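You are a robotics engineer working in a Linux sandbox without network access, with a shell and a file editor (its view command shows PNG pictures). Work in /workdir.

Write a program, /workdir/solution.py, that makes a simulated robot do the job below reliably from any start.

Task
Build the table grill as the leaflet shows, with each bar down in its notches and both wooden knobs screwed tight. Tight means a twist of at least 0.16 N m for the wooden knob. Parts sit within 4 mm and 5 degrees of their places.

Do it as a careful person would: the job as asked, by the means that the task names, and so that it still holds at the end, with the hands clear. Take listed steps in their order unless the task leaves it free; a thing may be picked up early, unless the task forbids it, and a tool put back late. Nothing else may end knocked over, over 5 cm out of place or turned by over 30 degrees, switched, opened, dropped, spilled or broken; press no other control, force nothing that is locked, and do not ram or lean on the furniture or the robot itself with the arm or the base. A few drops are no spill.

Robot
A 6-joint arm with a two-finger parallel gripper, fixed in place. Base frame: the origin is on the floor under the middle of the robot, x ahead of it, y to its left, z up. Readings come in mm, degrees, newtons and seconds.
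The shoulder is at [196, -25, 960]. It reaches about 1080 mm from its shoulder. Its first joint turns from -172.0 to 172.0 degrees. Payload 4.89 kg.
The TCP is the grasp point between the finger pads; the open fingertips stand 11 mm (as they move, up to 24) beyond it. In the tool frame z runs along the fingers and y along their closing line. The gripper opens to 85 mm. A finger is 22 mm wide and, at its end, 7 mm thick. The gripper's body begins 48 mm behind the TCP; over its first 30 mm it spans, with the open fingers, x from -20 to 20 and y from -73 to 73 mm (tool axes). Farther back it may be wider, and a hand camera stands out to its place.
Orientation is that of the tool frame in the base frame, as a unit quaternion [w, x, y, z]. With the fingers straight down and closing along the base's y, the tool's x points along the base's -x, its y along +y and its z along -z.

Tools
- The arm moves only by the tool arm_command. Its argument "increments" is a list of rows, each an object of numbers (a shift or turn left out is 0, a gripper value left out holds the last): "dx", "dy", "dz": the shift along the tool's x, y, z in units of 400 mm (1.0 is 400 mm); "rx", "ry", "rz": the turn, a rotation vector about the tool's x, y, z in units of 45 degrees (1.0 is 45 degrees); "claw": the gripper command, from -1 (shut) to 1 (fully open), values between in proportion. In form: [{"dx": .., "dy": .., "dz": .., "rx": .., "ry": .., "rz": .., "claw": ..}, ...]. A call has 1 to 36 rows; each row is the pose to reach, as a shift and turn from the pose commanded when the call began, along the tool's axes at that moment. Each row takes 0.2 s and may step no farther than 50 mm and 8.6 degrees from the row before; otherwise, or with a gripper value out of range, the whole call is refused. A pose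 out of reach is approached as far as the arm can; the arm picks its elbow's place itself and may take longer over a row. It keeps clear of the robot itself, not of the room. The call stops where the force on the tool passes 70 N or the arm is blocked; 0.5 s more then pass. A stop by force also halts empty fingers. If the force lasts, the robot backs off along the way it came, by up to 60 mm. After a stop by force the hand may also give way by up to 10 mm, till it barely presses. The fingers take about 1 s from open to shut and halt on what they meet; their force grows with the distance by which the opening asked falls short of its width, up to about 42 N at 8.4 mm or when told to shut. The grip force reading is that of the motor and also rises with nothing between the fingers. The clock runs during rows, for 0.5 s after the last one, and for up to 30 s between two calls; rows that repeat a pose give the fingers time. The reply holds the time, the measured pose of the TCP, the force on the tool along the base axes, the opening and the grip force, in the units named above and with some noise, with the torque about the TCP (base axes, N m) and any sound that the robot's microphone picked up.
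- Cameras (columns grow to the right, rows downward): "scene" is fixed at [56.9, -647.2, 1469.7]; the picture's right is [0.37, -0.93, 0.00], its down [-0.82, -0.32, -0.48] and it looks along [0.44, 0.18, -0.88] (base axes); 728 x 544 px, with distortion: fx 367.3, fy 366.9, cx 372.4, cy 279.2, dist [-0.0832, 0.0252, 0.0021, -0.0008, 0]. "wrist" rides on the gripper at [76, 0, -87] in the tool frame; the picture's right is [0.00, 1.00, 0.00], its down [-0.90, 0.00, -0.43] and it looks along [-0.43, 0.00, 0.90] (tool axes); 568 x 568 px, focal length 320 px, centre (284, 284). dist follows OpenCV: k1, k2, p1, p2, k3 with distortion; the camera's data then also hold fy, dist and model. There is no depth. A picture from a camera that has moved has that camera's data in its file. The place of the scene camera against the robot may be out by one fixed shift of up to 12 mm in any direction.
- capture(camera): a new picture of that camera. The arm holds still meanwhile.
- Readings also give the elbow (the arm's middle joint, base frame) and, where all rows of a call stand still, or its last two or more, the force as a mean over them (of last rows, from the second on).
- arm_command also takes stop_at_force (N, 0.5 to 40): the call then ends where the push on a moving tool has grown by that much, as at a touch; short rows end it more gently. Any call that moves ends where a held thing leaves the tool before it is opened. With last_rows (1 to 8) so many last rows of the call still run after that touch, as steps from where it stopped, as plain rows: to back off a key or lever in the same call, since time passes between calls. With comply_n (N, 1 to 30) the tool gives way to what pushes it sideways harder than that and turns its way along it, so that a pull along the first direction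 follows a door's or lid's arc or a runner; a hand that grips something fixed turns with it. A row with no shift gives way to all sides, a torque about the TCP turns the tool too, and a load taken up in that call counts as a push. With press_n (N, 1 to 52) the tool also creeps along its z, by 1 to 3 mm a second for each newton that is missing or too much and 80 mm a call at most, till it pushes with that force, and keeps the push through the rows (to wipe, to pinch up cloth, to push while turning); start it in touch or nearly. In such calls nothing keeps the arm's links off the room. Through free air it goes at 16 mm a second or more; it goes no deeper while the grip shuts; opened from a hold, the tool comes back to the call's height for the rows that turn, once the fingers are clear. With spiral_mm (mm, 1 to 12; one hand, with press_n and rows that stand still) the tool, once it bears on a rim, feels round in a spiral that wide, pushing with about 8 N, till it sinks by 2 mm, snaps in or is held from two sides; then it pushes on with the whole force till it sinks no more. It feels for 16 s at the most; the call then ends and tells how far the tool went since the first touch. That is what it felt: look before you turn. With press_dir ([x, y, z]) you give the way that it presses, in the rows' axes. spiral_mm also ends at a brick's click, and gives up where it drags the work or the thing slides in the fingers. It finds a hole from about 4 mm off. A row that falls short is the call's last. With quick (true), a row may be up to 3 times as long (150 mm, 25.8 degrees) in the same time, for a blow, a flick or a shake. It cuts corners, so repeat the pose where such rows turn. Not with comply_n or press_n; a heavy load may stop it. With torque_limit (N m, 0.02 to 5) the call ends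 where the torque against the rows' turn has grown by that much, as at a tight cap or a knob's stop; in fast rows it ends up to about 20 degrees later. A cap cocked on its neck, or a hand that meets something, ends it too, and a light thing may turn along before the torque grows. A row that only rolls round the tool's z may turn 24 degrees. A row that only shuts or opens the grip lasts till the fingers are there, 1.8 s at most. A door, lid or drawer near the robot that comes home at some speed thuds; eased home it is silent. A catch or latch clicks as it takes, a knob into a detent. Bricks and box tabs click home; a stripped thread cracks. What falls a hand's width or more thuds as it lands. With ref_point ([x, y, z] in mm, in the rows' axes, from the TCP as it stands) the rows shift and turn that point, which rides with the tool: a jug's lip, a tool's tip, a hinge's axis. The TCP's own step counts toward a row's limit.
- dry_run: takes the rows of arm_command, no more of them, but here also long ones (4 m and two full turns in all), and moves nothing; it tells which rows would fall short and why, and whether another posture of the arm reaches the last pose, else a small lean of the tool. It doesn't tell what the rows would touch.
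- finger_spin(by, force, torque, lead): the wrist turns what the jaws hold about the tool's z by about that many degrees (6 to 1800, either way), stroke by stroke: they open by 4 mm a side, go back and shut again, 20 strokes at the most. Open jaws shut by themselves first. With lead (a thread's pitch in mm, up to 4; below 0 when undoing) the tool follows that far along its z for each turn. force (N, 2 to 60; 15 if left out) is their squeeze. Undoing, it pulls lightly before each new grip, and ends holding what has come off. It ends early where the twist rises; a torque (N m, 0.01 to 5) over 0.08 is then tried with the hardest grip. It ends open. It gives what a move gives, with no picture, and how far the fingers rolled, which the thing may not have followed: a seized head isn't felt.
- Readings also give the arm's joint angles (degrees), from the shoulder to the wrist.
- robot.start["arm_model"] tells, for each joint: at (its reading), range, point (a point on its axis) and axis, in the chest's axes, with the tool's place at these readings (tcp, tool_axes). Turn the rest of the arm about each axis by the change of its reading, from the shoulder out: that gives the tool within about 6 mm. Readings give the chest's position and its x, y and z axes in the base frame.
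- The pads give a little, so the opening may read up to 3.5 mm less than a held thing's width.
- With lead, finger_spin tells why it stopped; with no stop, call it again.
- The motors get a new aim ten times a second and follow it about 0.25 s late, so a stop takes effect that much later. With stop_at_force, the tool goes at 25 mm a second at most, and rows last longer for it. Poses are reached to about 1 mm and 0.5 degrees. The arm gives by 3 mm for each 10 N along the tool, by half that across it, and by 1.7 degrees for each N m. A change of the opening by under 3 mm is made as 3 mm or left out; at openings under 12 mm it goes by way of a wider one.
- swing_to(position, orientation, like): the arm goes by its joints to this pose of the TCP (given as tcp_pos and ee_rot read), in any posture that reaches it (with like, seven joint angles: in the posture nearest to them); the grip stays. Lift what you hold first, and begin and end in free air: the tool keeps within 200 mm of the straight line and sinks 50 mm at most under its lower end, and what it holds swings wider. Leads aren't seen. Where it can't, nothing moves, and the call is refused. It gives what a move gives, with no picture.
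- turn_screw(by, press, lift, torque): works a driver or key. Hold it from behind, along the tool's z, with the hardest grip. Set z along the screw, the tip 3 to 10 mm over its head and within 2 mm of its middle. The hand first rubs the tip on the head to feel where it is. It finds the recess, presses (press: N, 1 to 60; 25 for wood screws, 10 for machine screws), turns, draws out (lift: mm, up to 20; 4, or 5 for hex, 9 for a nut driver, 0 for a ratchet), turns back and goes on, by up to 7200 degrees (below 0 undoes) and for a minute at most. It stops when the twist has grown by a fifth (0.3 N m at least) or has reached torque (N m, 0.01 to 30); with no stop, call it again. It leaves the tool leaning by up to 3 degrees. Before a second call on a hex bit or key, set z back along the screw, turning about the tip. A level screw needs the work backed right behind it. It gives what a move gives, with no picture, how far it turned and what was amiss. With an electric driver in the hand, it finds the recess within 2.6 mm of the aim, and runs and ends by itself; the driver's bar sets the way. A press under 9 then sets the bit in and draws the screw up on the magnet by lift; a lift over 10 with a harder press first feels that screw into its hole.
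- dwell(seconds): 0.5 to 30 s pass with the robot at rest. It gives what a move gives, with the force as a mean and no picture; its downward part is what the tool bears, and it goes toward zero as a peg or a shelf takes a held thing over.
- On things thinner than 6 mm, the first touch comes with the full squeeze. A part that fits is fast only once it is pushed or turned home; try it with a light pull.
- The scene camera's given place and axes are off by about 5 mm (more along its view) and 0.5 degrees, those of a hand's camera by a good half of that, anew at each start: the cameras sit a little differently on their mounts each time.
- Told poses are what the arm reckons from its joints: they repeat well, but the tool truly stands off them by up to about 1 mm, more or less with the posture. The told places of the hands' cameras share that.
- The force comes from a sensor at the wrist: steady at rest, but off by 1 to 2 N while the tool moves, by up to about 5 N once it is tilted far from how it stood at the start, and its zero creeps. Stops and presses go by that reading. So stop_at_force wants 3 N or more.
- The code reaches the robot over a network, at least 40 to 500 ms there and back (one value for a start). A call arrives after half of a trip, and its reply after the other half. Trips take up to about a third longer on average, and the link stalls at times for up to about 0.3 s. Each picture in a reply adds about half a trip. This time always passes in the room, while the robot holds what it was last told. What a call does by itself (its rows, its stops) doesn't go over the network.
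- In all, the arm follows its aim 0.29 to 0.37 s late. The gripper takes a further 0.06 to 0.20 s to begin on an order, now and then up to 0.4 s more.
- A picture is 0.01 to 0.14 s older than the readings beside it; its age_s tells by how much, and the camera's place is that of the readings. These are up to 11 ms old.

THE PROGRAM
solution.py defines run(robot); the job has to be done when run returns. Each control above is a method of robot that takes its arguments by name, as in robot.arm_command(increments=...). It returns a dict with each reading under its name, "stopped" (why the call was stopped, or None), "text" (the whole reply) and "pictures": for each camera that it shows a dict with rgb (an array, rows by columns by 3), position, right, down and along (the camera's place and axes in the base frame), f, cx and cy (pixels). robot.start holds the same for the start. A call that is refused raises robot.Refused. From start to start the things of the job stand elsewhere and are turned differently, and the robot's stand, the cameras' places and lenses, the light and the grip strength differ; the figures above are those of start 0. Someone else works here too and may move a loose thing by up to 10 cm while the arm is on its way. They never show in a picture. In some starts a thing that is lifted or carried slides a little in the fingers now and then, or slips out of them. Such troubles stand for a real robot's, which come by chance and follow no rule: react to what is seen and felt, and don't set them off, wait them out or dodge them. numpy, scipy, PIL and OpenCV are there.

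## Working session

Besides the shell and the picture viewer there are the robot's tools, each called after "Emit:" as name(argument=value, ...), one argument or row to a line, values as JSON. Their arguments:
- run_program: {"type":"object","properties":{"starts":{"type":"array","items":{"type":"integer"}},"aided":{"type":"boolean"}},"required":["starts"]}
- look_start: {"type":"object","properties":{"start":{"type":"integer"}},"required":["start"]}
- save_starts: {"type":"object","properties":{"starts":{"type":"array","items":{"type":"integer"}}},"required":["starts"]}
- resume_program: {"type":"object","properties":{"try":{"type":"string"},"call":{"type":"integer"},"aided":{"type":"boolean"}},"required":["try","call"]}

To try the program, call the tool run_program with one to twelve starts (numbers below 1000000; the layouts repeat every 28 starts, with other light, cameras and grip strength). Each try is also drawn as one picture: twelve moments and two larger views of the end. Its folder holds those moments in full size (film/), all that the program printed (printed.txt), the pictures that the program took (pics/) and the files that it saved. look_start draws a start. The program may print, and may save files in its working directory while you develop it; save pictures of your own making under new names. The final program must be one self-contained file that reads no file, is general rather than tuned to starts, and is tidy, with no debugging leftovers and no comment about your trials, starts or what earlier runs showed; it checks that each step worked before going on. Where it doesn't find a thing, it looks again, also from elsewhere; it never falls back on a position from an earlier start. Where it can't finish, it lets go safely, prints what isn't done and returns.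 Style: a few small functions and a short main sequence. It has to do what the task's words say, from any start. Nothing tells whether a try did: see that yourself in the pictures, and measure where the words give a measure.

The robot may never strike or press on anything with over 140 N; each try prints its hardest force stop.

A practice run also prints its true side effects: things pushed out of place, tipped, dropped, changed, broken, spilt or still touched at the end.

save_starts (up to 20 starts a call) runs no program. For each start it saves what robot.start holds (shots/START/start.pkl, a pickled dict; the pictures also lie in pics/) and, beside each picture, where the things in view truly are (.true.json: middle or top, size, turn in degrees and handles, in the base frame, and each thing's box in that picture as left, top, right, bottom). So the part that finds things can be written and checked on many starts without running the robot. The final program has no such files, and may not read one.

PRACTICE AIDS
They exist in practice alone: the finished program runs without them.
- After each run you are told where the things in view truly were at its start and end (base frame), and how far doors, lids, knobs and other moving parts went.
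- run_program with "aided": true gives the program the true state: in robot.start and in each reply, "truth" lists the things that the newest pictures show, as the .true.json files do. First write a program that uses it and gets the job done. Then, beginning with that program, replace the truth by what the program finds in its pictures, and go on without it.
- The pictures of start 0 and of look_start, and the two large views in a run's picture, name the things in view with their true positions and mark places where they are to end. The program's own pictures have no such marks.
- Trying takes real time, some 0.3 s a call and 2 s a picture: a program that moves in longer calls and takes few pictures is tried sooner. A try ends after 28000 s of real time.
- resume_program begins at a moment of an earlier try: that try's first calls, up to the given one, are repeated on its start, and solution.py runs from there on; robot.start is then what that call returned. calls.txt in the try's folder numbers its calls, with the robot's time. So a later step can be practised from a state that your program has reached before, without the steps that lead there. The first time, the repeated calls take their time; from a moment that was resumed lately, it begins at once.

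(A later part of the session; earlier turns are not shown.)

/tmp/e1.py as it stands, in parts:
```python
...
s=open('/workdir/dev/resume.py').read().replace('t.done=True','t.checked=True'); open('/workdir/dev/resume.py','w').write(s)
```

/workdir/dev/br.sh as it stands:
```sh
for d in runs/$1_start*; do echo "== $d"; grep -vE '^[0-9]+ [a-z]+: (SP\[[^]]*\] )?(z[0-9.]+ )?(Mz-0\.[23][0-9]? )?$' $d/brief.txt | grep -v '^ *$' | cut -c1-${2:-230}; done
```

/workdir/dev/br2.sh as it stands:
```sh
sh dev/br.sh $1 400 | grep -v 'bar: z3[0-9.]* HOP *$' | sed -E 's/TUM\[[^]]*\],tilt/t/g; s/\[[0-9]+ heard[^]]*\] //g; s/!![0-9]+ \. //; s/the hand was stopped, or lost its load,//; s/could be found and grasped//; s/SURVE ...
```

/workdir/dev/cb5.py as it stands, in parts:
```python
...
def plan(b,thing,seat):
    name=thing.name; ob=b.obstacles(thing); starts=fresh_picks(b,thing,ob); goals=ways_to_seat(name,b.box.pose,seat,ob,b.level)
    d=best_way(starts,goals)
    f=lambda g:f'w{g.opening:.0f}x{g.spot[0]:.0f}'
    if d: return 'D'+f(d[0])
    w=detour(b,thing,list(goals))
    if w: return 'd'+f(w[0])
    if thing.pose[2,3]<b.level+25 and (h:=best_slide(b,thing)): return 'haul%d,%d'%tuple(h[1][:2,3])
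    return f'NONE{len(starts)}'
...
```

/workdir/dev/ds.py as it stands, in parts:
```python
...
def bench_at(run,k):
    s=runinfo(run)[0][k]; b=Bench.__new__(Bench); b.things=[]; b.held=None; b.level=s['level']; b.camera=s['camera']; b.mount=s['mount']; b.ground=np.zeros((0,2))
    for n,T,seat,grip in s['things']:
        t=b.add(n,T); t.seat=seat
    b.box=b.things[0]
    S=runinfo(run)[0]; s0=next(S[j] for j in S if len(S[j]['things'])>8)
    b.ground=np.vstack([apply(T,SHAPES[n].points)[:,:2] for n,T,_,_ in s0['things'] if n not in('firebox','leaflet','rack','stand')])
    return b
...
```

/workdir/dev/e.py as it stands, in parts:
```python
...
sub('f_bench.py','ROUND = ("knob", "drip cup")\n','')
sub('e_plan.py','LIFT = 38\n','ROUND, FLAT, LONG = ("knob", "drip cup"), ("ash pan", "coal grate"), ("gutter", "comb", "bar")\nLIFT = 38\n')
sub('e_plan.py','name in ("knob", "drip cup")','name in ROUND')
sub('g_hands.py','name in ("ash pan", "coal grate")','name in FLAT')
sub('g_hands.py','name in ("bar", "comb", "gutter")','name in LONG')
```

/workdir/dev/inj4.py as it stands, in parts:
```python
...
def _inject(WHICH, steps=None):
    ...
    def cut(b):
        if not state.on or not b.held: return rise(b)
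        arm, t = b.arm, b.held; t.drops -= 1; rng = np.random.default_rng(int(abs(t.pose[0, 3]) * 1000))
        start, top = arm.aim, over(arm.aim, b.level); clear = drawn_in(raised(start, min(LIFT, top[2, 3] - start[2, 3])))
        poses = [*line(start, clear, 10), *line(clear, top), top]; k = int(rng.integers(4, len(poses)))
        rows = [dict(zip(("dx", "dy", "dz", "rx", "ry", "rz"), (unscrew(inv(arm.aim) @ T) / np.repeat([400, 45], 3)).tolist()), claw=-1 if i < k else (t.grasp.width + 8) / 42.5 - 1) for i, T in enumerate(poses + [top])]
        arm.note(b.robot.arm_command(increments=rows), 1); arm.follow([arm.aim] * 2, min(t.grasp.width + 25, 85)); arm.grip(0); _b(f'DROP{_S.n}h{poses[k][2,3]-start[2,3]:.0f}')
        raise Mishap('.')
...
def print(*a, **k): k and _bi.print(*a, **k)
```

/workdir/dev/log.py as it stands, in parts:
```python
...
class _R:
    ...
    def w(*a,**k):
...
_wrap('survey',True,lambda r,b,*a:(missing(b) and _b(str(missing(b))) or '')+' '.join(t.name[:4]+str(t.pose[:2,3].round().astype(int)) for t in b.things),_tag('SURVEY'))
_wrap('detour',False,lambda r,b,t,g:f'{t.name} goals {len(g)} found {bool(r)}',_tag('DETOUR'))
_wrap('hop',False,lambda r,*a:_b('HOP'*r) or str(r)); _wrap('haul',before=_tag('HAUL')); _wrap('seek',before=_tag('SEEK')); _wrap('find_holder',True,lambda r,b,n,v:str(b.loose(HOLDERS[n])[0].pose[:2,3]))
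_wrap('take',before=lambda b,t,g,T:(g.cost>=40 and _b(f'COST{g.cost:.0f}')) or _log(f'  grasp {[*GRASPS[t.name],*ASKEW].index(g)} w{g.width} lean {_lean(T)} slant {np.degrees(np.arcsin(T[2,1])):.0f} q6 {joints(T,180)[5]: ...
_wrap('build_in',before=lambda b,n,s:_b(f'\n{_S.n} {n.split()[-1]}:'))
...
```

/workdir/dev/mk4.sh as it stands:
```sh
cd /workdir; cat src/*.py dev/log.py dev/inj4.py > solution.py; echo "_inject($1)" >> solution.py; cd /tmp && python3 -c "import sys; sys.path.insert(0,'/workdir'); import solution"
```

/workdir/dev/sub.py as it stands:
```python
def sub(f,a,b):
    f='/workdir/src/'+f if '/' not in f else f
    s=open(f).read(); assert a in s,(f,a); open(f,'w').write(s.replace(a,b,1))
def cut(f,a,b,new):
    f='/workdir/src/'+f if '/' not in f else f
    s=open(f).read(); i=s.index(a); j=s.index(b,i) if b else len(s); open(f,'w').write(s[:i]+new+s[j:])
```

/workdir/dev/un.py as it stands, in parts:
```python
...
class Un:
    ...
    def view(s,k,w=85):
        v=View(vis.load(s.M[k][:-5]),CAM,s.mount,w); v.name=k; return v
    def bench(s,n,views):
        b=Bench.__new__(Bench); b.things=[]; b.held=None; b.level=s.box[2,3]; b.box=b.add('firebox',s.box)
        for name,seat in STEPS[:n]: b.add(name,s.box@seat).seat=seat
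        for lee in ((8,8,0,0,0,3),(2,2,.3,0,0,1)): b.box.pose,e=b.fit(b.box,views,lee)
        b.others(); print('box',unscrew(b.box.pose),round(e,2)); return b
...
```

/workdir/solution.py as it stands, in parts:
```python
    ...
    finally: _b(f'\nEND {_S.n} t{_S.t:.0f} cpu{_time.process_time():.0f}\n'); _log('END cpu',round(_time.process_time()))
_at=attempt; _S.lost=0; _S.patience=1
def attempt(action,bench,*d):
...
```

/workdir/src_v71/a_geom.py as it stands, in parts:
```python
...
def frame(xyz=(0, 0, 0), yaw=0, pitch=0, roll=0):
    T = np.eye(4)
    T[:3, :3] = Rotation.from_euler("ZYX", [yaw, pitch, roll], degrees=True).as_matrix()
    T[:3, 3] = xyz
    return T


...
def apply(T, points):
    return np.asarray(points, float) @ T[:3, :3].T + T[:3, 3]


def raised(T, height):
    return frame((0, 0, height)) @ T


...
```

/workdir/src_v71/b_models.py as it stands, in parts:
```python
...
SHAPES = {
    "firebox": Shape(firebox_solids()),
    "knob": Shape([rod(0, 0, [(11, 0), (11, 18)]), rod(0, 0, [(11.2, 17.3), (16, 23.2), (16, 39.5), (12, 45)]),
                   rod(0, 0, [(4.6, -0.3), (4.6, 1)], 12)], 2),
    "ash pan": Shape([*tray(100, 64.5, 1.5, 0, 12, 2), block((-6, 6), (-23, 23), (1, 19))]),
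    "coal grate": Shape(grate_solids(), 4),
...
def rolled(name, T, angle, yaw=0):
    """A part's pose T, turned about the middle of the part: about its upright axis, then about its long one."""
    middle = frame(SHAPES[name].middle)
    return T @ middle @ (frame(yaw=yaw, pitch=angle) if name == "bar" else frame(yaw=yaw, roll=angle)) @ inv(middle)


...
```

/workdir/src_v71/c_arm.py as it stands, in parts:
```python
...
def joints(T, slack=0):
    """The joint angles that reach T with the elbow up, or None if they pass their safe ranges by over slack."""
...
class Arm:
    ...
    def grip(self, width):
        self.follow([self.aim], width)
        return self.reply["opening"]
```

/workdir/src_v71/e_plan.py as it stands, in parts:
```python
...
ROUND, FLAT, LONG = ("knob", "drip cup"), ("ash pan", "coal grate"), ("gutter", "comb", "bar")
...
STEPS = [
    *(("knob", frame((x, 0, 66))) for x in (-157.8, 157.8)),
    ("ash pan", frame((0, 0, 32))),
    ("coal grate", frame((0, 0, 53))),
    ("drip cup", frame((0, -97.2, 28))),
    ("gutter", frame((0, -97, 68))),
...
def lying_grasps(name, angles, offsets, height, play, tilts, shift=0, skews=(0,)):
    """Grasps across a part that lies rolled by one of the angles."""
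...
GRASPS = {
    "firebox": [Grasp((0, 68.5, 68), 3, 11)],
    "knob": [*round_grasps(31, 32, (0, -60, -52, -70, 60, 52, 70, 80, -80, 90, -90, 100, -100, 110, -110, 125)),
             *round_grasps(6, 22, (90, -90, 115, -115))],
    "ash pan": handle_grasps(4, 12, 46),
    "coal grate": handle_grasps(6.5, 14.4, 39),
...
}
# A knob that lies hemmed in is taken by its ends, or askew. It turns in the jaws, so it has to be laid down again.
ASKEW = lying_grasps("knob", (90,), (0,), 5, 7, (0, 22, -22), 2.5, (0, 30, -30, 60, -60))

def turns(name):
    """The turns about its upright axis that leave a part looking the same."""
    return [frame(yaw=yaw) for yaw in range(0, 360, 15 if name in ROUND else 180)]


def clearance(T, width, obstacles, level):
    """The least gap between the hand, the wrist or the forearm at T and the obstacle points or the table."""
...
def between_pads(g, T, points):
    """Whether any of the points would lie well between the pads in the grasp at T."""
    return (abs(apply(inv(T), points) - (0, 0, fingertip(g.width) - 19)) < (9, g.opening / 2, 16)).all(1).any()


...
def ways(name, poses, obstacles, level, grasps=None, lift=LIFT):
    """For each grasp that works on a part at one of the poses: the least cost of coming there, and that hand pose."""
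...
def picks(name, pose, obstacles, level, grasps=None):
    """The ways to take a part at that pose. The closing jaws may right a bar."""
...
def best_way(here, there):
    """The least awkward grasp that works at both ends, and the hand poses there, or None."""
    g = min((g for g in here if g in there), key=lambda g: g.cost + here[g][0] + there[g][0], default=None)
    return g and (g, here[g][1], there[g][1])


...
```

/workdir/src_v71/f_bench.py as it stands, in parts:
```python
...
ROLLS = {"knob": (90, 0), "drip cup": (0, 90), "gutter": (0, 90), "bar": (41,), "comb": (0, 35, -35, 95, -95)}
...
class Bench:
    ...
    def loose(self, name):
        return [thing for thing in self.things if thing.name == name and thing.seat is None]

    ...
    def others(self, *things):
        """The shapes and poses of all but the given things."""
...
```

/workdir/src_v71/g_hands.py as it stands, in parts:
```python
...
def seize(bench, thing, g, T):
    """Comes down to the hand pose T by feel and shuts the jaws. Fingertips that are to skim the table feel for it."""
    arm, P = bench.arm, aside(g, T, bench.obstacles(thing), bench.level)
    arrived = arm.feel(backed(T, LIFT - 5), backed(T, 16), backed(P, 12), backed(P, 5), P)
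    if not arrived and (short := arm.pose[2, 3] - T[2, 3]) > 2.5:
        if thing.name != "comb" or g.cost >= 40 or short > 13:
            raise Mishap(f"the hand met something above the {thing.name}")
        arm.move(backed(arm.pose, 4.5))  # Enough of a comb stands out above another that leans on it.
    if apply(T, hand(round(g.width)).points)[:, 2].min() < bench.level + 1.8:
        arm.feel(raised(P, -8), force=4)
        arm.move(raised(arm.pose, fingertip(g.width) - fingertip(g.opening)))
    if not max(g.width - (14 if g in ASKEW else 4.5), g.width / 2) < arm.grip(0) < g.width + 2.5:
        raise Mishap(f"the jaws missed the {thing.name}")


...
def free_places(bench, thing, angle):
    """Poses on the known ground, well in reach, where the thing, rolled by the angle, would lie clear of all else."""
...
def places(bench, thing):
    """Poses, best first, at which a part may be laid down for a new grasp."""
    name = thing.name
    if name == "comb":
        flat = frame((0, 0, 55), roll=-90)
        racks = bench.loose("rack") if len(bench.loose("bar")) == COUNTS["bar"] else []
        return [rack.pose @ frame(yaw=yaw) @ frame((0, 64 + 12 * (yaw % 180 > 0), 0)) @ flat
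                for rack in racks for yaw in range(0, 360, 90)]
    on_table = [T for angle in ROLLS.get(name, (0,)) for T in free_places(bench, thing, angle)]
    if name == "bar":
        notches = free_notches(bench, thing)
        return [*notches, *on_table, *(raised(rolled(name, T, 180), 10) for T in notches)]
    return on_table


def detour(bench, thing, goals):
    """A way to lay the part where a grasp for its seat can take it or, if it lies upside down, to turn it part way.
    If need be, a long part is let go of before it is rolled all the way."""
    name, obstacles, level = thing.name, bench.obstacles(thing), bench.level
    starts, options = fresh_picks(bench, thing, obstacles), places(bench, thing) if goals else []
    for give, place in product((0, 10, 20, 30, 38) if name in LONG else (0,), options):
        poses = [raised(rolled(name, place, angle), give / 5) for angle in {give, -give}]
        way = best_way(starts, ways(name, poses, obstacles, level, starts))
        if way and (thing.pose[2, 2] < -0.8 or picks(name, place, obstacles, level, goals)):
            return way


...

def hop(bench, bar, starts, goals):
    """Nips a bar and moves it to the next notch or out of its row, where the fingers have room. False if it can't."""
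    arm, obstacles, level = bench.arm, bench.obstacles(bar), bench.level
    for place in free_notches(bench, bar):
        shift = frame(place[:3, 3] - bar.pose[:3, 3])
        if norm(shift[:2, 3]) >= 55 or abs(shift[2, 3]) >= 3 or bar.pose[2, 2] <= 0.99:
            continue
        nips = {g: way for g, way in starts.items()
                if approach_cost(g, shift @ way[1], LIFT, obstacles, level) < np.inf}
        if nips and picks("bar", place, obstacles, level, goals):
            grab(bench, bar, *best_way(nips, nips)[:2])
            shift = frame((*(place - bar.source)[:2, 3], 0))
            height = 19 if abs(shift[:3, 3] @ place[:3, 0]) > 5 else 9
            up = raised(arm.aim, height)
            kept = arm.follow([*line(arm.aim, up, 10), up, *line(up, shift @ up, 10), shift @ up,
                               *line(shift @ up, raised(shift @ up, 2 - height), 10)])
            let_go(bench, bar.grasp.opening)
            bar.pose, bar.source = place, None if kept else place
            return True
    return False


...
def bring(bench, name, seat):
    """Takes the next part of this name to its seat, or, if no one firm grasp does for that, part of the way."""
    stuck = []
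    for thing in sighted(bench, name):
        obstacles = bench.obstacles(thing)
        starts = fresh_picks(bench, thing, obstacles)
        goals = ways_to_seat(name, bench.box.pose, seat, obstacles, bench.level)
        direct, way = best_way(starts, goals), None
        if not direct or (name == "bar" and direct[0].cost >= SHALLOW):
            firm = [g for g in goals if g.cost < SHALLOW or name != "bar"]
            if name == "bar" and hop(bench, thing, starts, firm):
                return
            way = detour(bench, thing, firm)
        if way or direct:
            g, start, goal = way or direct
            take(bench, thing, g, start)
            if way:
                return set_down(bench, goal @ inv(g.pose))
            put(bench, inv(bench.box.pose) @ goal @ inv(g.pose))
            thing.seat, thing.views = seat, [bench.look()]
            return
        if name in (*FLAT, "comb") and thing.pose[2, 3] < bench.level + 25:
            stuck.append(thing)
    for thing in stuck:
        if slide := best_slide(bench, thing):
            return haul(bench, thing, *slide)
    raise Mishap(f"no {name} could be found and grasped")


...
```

View /workdir/t.png

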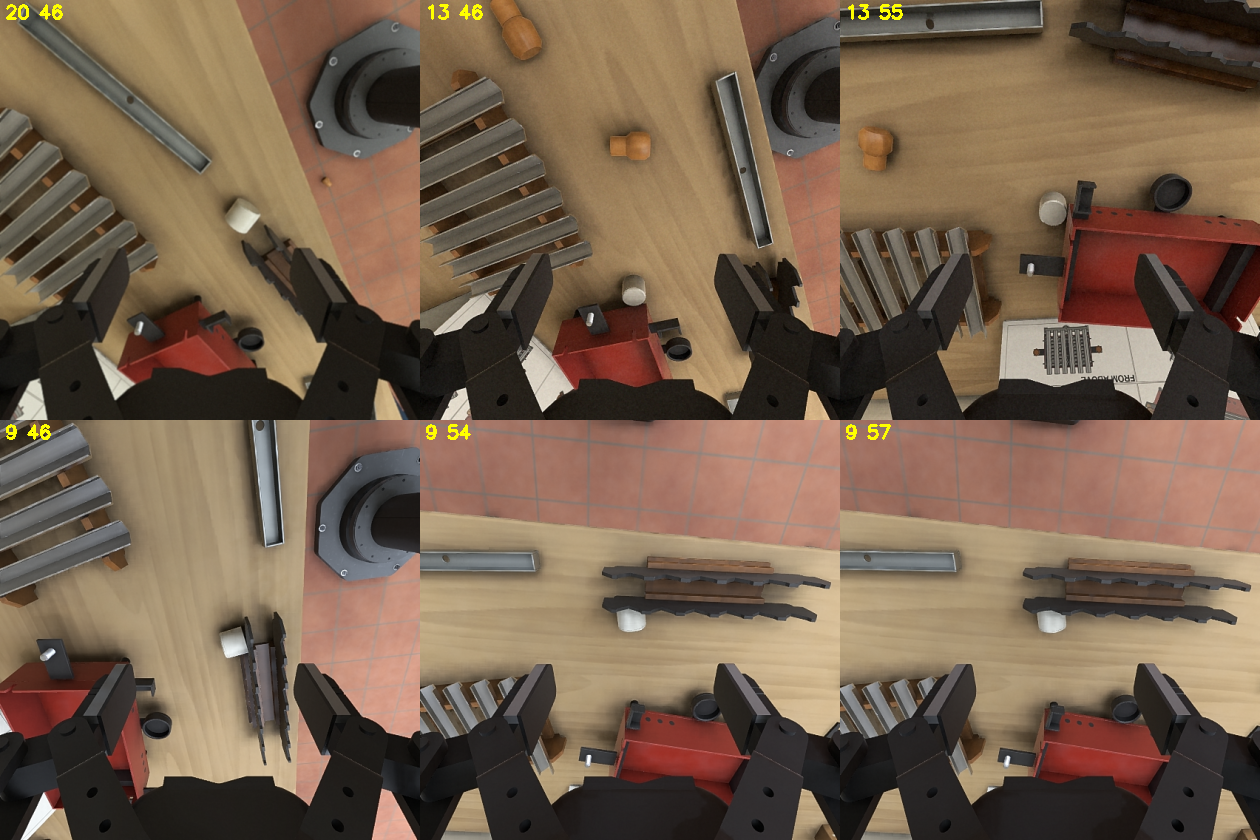

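```bash
cd /workdir; export OMP_NUM_THREADS=1 OPENBLAS_NUM_THREADS=1; python - <<'E'
import sys; sys.path.insert(0,'dev')
from sub import *
cut('e_plan.py','# A knob that lies hemmed in','\n\ndef turns','''# A round part that is hemmed in is taken anyhow. It may turn in the jaws, so it has to be laid down again.
MAKESHIFT = {name: [*lying_grasps(name, (90,), (0,), 5, 7, (0, 22, -22), 2.5, (0, 30, -30, 60, -60)),
                    *lying_grasps(name, (90,), (0, 12, -12), 5, 7, (0, 22, -22), 2.5, (90,)),
                    *lying_grasps(name, (180,), (0,), 10, 7, (0, 22), 2.5)] for name in ROUND}
''')
sub('g_hands.py','''    if not max(g.width - (14 if g in ASKEW else 4.5), g.width / 2) < arm.grip(0) < g.width + 2.5:
''','''    give = 14 if g in MAKESHIFT.get(thing.name, ()) else 4.5
    if not max(g.width - give, g.width / 2) < arm.grip(0) < g.width + 2.5:
''')
sub('g_hands.py','''    on_table = [T for angle in ROLLS.get(name, (0,)) for T in free_places(bench, thing, angle)]
''','''    angles = ROLLS.get(name, (0,)) + (180,) * bool(name in ROUND and thing.pose[2, 2] < -0.8)
    on_table = [T for angle in angles for T in free_places(bench, thing, angle)]
''')
cut('g_hands.py','def detour(','def hop(','''def detour(bench, thing, starts, goals):
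    """A way to lay the part where a grasp for its seat can take it or, if it lies upside down, to turn it part way.
    If need be, a long part is let go of before it is rolled all the way."""
    name, obstacles, level = thing.name, bench.obstacles(thing), bench.level
    options = places(bench, thing) if starts and goals else []
    for give, place in product((0, 10, 20, 30, 38) if name in LONG else (0,), options):
        poses = [raised(rolled(name, place, angle), give / 5) for angle in {give, -give}]
        way = best_way(starts, ways(name, poses, obstacles, level, starts))
        if way and (thing.pose[2, 2] < -0.8 or picks(name, place, obstacles, level, goals)):
            return way


def fresh_picks(bench, thing, obstacles, grasps=None):
    """The ways to take the thing and nothing else, with those made dearer that have failed on it."""
    return {g: (cost + 70 * thing.missed.count(g.spot), T)
            for g, (cost, T) in picks(thing.name, thing.pose, obstacles, bench.level, grasps).items()
            if not between_pads(g, T, obstacles)}


''')
sub('g_hands.py','''            way = detour(bench, thing, firm)
''','''            way = detour(bench, thing, starts, firm)
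            if not way and name in ROUND:
                way = detour(bench, thing, fresh_picks(bench, thing, obstacles, MAKESHIFT[name]), firm)
''')
sub('/workdir/dev/log.py',"lambda r,b,t,g:f'{t.name} goals","lambda r,b,t,s,g:f'{t.name} starts {len(s)} goals")
sub('/workdir/dev/log.py',"[*GRASPS[t.name],*ASKEW]","[*GRASPS[t.name],*MAKESHIFT.get(t.name,())]")
sub('/workdir/dev/cb5.py',"w=detour(b,thing,list(goals))","w=detour(b,thing,starts,list(goals))\n    if not w and name in ROUND:\n        w=detour(b,thing,fresh_picks(b,thing,ob,MAKESHIFT[name]),list(goals))\n        if w: return 'M%d'%MAKESHIFT[name].index(w[0])+' lean%.0f'%np.degrees(np.arccos(-w[1][2,2]*.9999))")
E
cat > dev/cb7.py <<'E'
from cb5 import *
def job(a):
    run,k,name,i=a; b=bench_at(run,k); V=view(run,k); aim=apply(V.pose,(0,0,300)); t=min(b.loose(name),key=lambda t:norm((t.pose[:3,3]-aim)[:2])); t0=time.process_time()
    return a,plan(b,t,STEPS[i][1]),round(time.process_time()-t0)
from multiprocessing import Pool
for r in Pool(2).map(job,[('072_start20',49,'drip cup',4),('072_start13',55,'drip cup',4),('072_start9',57,'drip cup',4),('068_start12',149,'drip cup',4),('068_start12',81,'knob',1)],1): print(r)
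E
python dev/cb7.py
```

```text
(('072_start20', 49, 'drip cup', 4), 'NONE0', 15)
(('072_start13', 55, 'drip cup', 4), 'NONE0', 3)
(('072_start9', 57, 'drip cup', 4), 'M45 lean3', 11)
(('068_start12', 149, 'drip cup', 4), 'M6 lean2', 38)
(('068_start12', 81, 'knob', 1), 'NONE0', 41)
```

```bash
cd /workdir; export OMP_NUM_THREADS=1 OPENBLAS_NUM_THREADS=1; cat > dev/cb8.py <<'E'
from cb5 import *
def job(a):
    run,k,name,i=a; b=bench_at(run,k); V=view(run,k); aim=apply(V.pose,(0,0,300)); t=min(b.loose(name),key=lambda t:norm((t.pose[:3,3]-aim)[:2])); ob=b.obstacles(t)
    M=MAKESHIFT[name]; P=picks(name,t.pose,ob,b.level,M); F=fresh_picks(b,t,ob,M)
    best=[]
    for i,g in enumerate(M):
        for turn in turns(name):
            T=t.pose@turn@g.pose
            if T[2,2]<-.8 and joints(T) is not None: best.append((round(max(clearance(T@frame((0,y,0)),g.opening,ob,b.level) for y in (0,2.5,-2.5)),1),i))
    near=sorted((round(cdist(apply(t.pose,t.shape.points),apply(T,s.skin)).min()),[k for k,v in SHAPES.items() if v is s][0]) for s,T in b.others(t))[:3]
    return a,len(P),len(F),[M.index(g) for g in P],[(float(c),i) for c,i in sorted(best)[-5:]],near,apply(t.pose,t.shape.points)[:,2].min()-b.level,t.pose[2,2]
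from multiprocessing import Pool
for r in Pool(2).map(job,[('072_start20',49,'drip cup',4),('072_start13',55,'drip cup',4),('068_start12',81,'knob',1)],1): print(r)
E
python dev/cb8.py
```

```text
(('072_start20', 49, 'drip cup', 4), 0, 0, [], [(-0.8, 32), (-0.8, 34), (-0.8, 35), (-0.7, 37), (-0.7, 41)], [(2, 'knob'), (15, 'comb'), (16, 'comb')], np.float64(0.408945428093034), np.float64(0.023933174278778578))
(('072_start13', 55, 'drip cup', 4), 0, 0, [], [(-8.8, 50), (-5.1, 49), (-5.1, 51), (-4.6, 49), (-4.6, 51)], [(1, 'firebox'), (78, 'rack'), (90, 'bar')], np.float64(-1.5610861333218509), np.float64(-0.9998617681212103))
(('068_start12', 81, 'knob', 1), 0, 0, [], [(-2.6, 40), (-2.1, 38), (-2.1, 40), (-1.2, 22), (-0.4, 22)], [(7, 'rack'), (10, 'bar'), (12, 'bar')], np.float64(0.5026631891469151), np.float64(-0.01829060564335348))
```

```bash
cd /workdir; export OMP_NUM_THREADS=1 OPENBLAS_NUM_THREADS=1; python - <<'E'
import sys; sys.path.insert(0,'dev')
from sub import *
sub('e_plan.py','10, 7, (0, 22), 2.5)]','10, 7, (0, 22, -22, -38), 2.5)]')
E
sed -i "s/\[('072_start20',49,'drip cup',4),('072_start13',55,'drip cup',4),.*\],1)/[('072_start13',55,'drip cup',4)],1)/" dev/cb7.py dev/cb8.py; python dev/cb8.py; python dev/cb7.py
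```

```text
(('072_start13', 55, 'drip cup', 4), 0, 0, [], [(-5.1, 54), (-4.6, 49), (-4.6, 50), (-4.6, 53), (-4.6, 54)], [(1, 'firebox'), (78, 'rack'), (90, 'bar')], np.float64(-1.5610861333218509), np.float64(-0.9998617681212103))
(('072_start13', 55, 'drip cup', 4), 'NONE0', 4)
```

```bash
cd /workdir && sed -i 's/10, 7, (0, 22, -22, -38), 2.5)\]/10, 7, (0, 22, -22), 2.5)]/' src/e_plan.py && sh dev/mk4.sh '{"drip cup":[0]},[4]' && sed -i 's/k = int(rng.integers(4, len(poses)))/k = len(poses) - 2 - int(rng.integers(0, 3))/; s/^_S.patience=1$/_S.patience=2/' solution.py
```

```text
(no output)
```

Emit:
run_program(
  starts=[9,12,5,8,22,15],
  aided=true,
)

```text
start 9: the program ran to its end; ended at 227 s after 74 calls; force stops 0; side effects: none; picture: runs/073_start9/film.png
truly, at the start (base frame, mm): grill firebox middle [838.0, 168.0, 793.0], turned -97.0 degrees; ash pan middle [661.0, 493.0, 759.0], turned -86.0 degrees; coal grate middle [893.0, 523.0, 760.0], turned 79.0 degrees; notched comb middle [572.0, 142.0, 781.0], turned -88.0 degrees; notched comb middle [610.0, 143.0, 781.0], turned -88.0 degrees; grill bar middle [822.0, -82.0, 791.0], turned -78.0 degrees; grill bar middle [830.0, -120.0, 791.0], turned -78.0 degrees; grill bar middle [838.0, -157.0, 791.0], turned -78.0 degrees; grill bar middle [846.0, -194.0, 791.0], turned -78.0 degrees; grill bar middle [853.0, -231.0, 791.0], turned -78.0 degrees; grill bar middle [861.0, -268.0, 791.0], turned -78.0 degrees; drip cup middle [661.0, 24.0, 765.0], turned 1.0 degrees; fat gutter middle [586.0, -179.0, 759.0], turned -86.0 degrees; wooden knob middle [682.0, -328.0, 766.0], turned 108.0 degrees; wooden knob middle [802.0, -384.0, 766.0], turned -2.0 degrees
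truly, at the end (base frame, mm): grill firebox middle [838.0, 168.0, 793.0], turned -97.0 degrees; ash pan middle [661.0, 493.0, 759.0], turned -86.0 degrees; coal grate middle [893.0, 523.0, 760.0], turned 79.0 degrees; notched comb middle [572.0, 142.0, 781.0], turned -88.0 degrees; notched comb middle [610.0, 143.0, 781.0], turned -88.0 degrees; grill bar middle [822.0, -82.0, 791.0], turned -78.0 degrees; grill bar middle [830.0, -120.0, 791.0], turned -78.0 degrees; grill bar middle [838.0, -157.0, 791.0], turned -78.0 degrees; grill bar middle [846.0, -194.0, 791.0], turned -78.0 degrees; grill bar middle [853.0, -231.0, 791.0], turned -78.0 degrees; grill bar middle [861.0, -268.0, 791.0], turned -78.0 degrees; drip cup middle [766.0, 177.0, 793.0], turned 90.0 degrees; fat gutter middle [586.0, -179.0, 759.0], turned -86.0 degrees; wooden knob middle [682.0, -328.0, 766.0], turned 108.0 degrees; wooden knob middle [802.0, -384.0, 766.0], turned -2.0 degrees; comb stand middle [591.0, 142.0, 758.0], turned -88.0 degrees

start 12: the program ran to its end; ended at 320 s after 111 calls; force stops 0; side effects: none; picture: runs/073_start12/film.png
truly, at the start (base frame, mm): grill firebox middle [715.0, 209.0, 793.0], turned -87.0 degrees; ash pan middle [603.0, 598.0, 759.0], turned 102.0 degrees; coal grate middle [864.0, 537.0, 760.0], turned 157.0 degrees; notched comb middle [522.0, 154.0, 781.0], turned -87.0 degrees; notched comb middle [560.0, 155.0, 781.0], turned -87.0 degrees; grill bar middle [840.0, -72.0, 791.0], turned -94.0 degrees; grill bar middle [837.0, -110.0, 791.0], turned -94.0 degrees; grill bar middle [834.0, -148.0, 791.0], turned -94.0 degrees; grill bar middle [831.0, -186.0, 791.0], turned -94.0 degrees; grill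 bar middle [829.0, -224.0, 791.0], turned -94.0 degrees; grill bar middle [826.0, -262.0, 791.0], turned -94.0 degrees; drip cup middle [863.0, 119.0, 765.0], turned 139.0 degrees; fat gutter middle [527.0, -126.0, 759.0], turned -83.0 degrees; wooden knob middle [683.0, -105.0, 766.0], turned -37.0 degrees; wooden knob middle [654.0, -226.0, 766.0], turned -126.0 degrees; comb stand middle [541.0, 154.0, 758.0], turned -87.0 degrees
truly, at the end (base frame, mm): grill firebox middle [715.0, 209.0, 793.0], turned -87.0 degrees; ash pan middle [603.0, 598.0, 759.0], turned 102.0 degrees; coal grate middle [864.0, 537.0, 760.0], turned 157.0 degrees; notched comb middle [522.0, 154.0, 781.0], turned -87.0 degrees; notched comb middle [560.0, 155.0, 781.0], turned -87.0 degrees; grill bar middle [840.0, -72.0, 791.0], turned -94.0 degrees; grill bar middle [837.0, -110.0, 791.0], turned -94.0 degrees; grill bar middle [834.0, -148.0, 791.0], turned -94.0 degrees; drip cup middle [643.0, 206.0, 793.0], turned -136.0 degrees; fat gutter middle [527.0, -126.0, 759.0], turned -83.0 degrees; wooden knob middle [683.0, -105.0, 766.0], turned -37.0 degrees; wooden knob middle [654.0, -226.0, 766.0], turned -126.0 degrees; comb stand middle [541.0, 154.0, 758.0], turned -87.0 degrees; leaflet middle [1026.0, 178.0, 883.0], turned -90.0 degrees; bar rack middle [833.0, -167.0, 775.0], turned -94.0 degrees

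start 5: the program ran to its end; ended at 287 s after 87 calls; force stops 0; side effects: none; picture: runs/073_start5/film.png
truly, at the start (base frame, mm): grill firebox middle [789.0, 195.0, 793.0], turned -91.0 degrees; ash pan middle [704.0, 575.0, 759.0], turned 78.0 degrees; coal grate middle [896.0, 568.0, 760.0], turned -75.0 degrees; notched comb middle [597.0, 247.0, 781.0], turned -77.0 degrees; notched comb middle [634.0, 255.0, 781.0], turned -77.0 degrees; grill bar middle [908.0, -69.0, 791.0], turned -93.0 degrees; grill bar middle [906.0, -107.0, 791.0], turned -93.0 degrees; grill bar middle [904.0, -145.0, 791.0], turned -93.0 degrees; grill bar middle [902.0, -183.0, 791.0], turned -93.0 degrees; grill bar middle [900.0, -221.0, 791.0], turned -93.0 degrees; grill bar middle [899.0, -259.0, 791.0], turned -93.0 degrees; drip cup middle [926.0, 99.0, 765.0], turned 86.0 degrees; fat gutter middle [629.0, -63.0, 759.0], turned -108.0 degrees; wooden knob middle [596.0, -244.0, 766.0], turned 130.0 degrees; wooden knob middle [680.0, -219.0, 766.0], turned 161.0 degrees
truly, at the end (base frame, mm): grill firebox middle [789.0, 195.0, 793.0], turned -91.0 degrees; ash pan middle [704.0, 575.0, 759.0], turned 78.0 degrees; coal grate middle [896.0, 568.0, 760.0], turned -75.0 degrees; notched comb middle [597.0, 247.0, 781.0], turned -77.0 degrees; notched comb middle [634.0, 255.0, 781.0], turned -77.0 degrees; grill bar middle [908.0, -69.0, 791.0], turned -93.0 degrees; grill bar middle [906.0, -107.0, 791.0], turned -93.0 degrees; grill bar middle [904.0, -145.0, 791.0], turned -93.0 degrees; grill bar middle [902.0, -183.0, 791.0], turned -93.0 degrees; grill bar middle [900.0, -221.0, 791.0], turned -93.0 degrees; grill bar middle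 [899.0, -259.0, 791.0], turned -93.0 degrees; drip cup middle [716.0, 196.0, 793.0], turned 6.0 degrees; fat gutter middle [629.0, -63.0, 759.0], turned -108.0 degrees; wooden knob middle [596.0, -244.0, 766.0], turned 130.0 degrees; wooden knob middle [680.0, -219.0, 766.0], turned 161.0 degrees; comb stand middle [615.0, 251.0, 758.0], turned -77.0 degrees

start 8: the program ran to its end; ended at 203 s after 69 calls; force stops 0; side effects: none; picture: runs/073_start8/film.png
truly, at the start (base frame, mm): grill firebox middle [846.0, 207.0, 793.0], turned -99.0 degrees; ash pan middle [637.0, 521.0, 759.0], turned -96.0 degrees; coal grate middle [800.0, 545.0, 760.0], turned -88.0 degrees; notched comb middle [608.0, 203.0, 781.0], turned -94.0 degrees; notched comb middle [646.0, 201.0, 781.0], turned -94.0 degrees; grill bar middle [877.0, -57.0, 791.0], turned -93.0 degrees; grill bar middle [875.0, -95.0, 791.0], turned -93.0 degrees; grill bar middle [873.0, -133.0, 791.0], turned -93.0 degrees; grill bar middle [871.0, -171.0, 791.0], turned -93.0 degrees; grill bar middle [869.0, -209.0, 791.0], turned -93.0 degrees; grill bar middle [867.0, -247.0, 791.0], turned -93.0 degrees; drip cup middle [667.0, -284.0, 765.0], turned 149.0 degrees; fat gutter middle [595.0, -120.0, 759.0], turned -90.0 degrees; wooden knob middle [640.0, 31.0, 766.0], turned 141.0 degrees; wooden knob middle [712.0, -174.0, 766.0], turned 82.0 degrees
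truly, at the end (base frame, mm): grill firebox middle [846.0, 207.0, 793.0], turned -99.0 degrees; ash pan middle [637.0, 521.0, 759.0], turned -96.0 degrees; coal grate middle [800.0, 545.0, 760.0], turned -88.0 degrees; notched comb middle [608.0, 203.0, 781.0], turned -94.0 degrees; notched comb middle [646.0, 201.0, 781.0], turned -94.0 degrees; grill bar middle [877.0, -57.0, 791.0], turned -93.0 degrees; grill bar middle [875.0, -95.0, 791.0], turned -93.0 degrees; grill bar middle [873.0, -133.0, 791.0], turned -93.0 degrees; grill bar middle [871.0, -171.0, 791.0], turned -93.0 degrees; grill bar middle [869.0, -209.0, 791.0], turned -93.0 degrees; grill bar middle [867.0, -247.0, 791.0], turned -93.0 degrees; drip cup middle [774.0, 219.0, 793.0], turned -76.0 degrees; fat gutter middle [595.0, -120.0, 759.0], turned -90.0 degrees; wooden knob middle [640.0, 31.0, 766.0], turned 141.0 degrees; wooden knob middle [712.0, -174.0, 766.0], turned 82.0 degrees; comb stand middle [627.0, 202.0, 758.0], turned -94.0 degrees

start 22: the program ran to its end; ended at 371 s after 110 calls; force stops 0; side effects: none; picture: runs/073_start22/film.png
truly, at the start (base frame, mm): grill firebox middle [854.0, 249.0, 793.0], turned -99.0 degrees; ash pan middle [649.0, 634.0, 759.0], turned 98.0 degrees; coal grate middle [910.0, 633.0, 760.0], turned 165.0 degrees; notched comb middle [604.0, 239.0, 781.0], turned -102.0 degrees; notched comb middle [641.0, 231.0, 781.0], turned -102.0 degrees; grill bar middle [806.0, 9.0, 791.0], turned -85.0 degrees; grill bar middle [809.0, -29.0, 791.0], turned -85.0 degrees; grill bar middle [813.0, -67.0, 791.0], turned -85.0 degrees; grill bar middle [816.0, -105.0, 791.0], turned -85.0 degrees; grill bar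 middle [819.0, -143.0, 791.0], turned -85.0 degrees; grill bar middle [822.0, -181.0, 791.0], turned -85.0 degrees; drip cup middle [659.0, 29.0, 765.0], turned -18.0 degrees; fat gutter middle [592.0, -94.0, 759.0], turned -92.0 degrees; wooden knob middle [645.0, -49.0, 772.0], turned -88.0 degrees; wooden knob middle [874.0, -307.0, 766.0], turned 8.0 degrees; bar rack middle [814.0, -86.0, 775.0], turned -85.0 degrees
truly, at the end (base frame, mm): grill firebox middle [855.0, 248.0, 793.0], turned -99.0 degrees; ash pan middle [649.0, 634.0, 759.0], turned 98.0 degrees; coal grate middle [910.0, 633.0, 760.0], turned 165.0 degrees; notched comb middle [604.0, 239.0, 781.0], turned -102.0 degrees; notched comb middle [641.0, 231.0, 781.0], turned -102.0 degrees; grill bar middle [806.0, 9.0, 791.0], turned -85.0 degrees; grill bar middle [809.0, -29.0, 791.0], turned -85.0 degrees; grill bar middle [813.0, -67.0, 791.0], turned -85.0 degrees; grill bar middle [816.0, -105.0, 791.0], turned -85.0 degrees; grill bar middle [819.0, -143.0, 791.0], turned -85.0 degrees; grill bar middle [822.0, -181.0, 791.0], turned -85.0 degrees; drip cup middle [783.0, 259.0, 793.0], turned 56.0 degrees; fat gutter middle [592.0, -94.0, 759.0], turned -92.0 degrees; wooden knob middle [645.0, -49.0, 772.0], turned -88.0 degrees; wooden knob middle [874.0, -307.0, 766.0], turned 8.0 degrees; comb stand middle [622.0, 235.0, 758.0], turned -102.0 degrees

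start 15: the program ran to its end; ended at 233 s after 78 calls; force stops 0; side effects: none; picture: runs/073_start15/film.png
truly, at the start (base frame, mm): grill firebox middle [759.0, 44.0, 793.0], turned -90.0 degrees; ash pan middle [671.0, 370.0, 759.0], turned -76.0 degrees; coal grate middle [889.0, 375.0, 760.0], turned 76.0 degrees; notched comb middle [582.0, 104.0, 781.0], turned -81.0 degrees; notched comb middle [620.0, 111.0, 781.0], turned -81.0 degrees; grill bar middle [818.0, -191.0, 791.0], turned -94.0 degrees; grill bar middle [816.0, -228.0, 791.0], turned -94.0 degrees; grill bar middle [813.0, -266.0, 791.0], turned -94.0 degrees; grill bar middle [811.0, -304.0, 791.0], turned -94.0 degrees; grill bar middle [808.0, -342.0, 791.0], turned -94.0 degrees; grill bar middle [805.0, -380.0, 791.0], turned -94.0 degrees; fat gutter middle [669.0, -290.0, 759.0], turned -84.0 degrees; wooden knob middle [855.0, -458.0, 766.0], turned 141.0 degrees; wooden knob middle [588.0, -183.0, 766.0], turned 99.0 degrees; comb stand middle [601.0, 108.0, 758.0], turned -81.0 degrees
truly, at the end (base frame, mm): grill firebox middle [759.0, 44.0, 793.0], turned -90.0 degrees; ash pan middle [671.0, 370.0, 759.0], turned -76.0 degrees; coal grate middle [889.0, 375.0, 760.0], turned 76.0 degrees; notched comb middle [582.0, 104.0, 781.0], turned -81.0 degrees; notched comb middle [620.0, 111.0, 781.0], turned -81.0 degrees; grill bar middle [818.0, -191.0, 791.0], turned -94.0 degrees; grill bar middle [816.0, -228.0, 791.0], turned -94.0 degrees; grill bar middle [813.0, -266.0, 791.0], turned -94.0 degrees; grill bar middle [811.0, -304.0, 791.0], turned -94.0 degrees; grill bar middle [808.0, -342.0, 791.0], turned -94.0 degrees; grill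 bar middle [805.0, -380.0, 791.0], turned -94.0 degrees; drip cup middle [686.0, 44.0, 793.0], turned 95.0 degrees; fat gutter middle [669.0, -290.0, 759.0], turned -84.0 degrees; wooden knob middle [855.0, -458.0, 766.0], turned 141.0 degrees; wooden knob middle [588.0, -183.0, 766.0], turned 99.0 degrees; comb stand middle [601.0, 108.0, 758.0], turned -81.0 degrees
```

```bash
cd /workdir && cat src/*.py > solution.py && python dev/lint.py; wc -l solution.py src/*.py; sh dev/br2.sh 073 | head -60
```

```text
  1599 solution.py
    57 src/a_geom.py
   173 src/b_models.py
   116 src/c_arm.py
   249 src/d_vision.py
   205 src/e_plan.py
   327 src/f_bench.py
   440 src/g_hands.py
    32 src/z_main.py
  3198 total

/073_start12| |28 cup: DROP39h160 |39 cup: TUM unseen SEEK t90/91 t90/90 !!73 the drip cup lies the other way round |73 cup: DETOUR DETOUR COST100 SETDOWN z19.8 |87 cup: t90/89 z30.5 |END 111 t320 cpu113|
/073_start15| |28 cup: !!34 the drip cup has moved |34 cup: t0/1 t0/2 DROP55h79 |55 cup: t0/2 z28.5 |END 78 t233 cpu96|
/073_start22| |28 cup: DROP39h160 |39 cup: TUM TUM DETOUR SETDOWN z17.9 |65 cup: t90/90 DETOUR SETDOWN z18.1 |84 cup: t90/90 z28.1 |END 110 t370 cpu122|
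/073_start5| |28 cup: DROP39h119 |39 cup: t90/90 DETOUR !!49 the drip cup lies the other way round |49 cup: DETOUR DETOUR COST100 SETDOWN z18.1 |63 cup: t90/88 z29.3 |END 87 t286 cpu95|
/073_start8| |28 cup: DROP39h119 |39 cup: t90/89 !!50 the drip cup lies the other way round |END 69 t203 cpu65|
/073_start9| |28 cup: DROP39h119 |39 cup: t90/90 t90/90 !!55 the drip cup lies the other way round |END 74 t227 cpu80|
```

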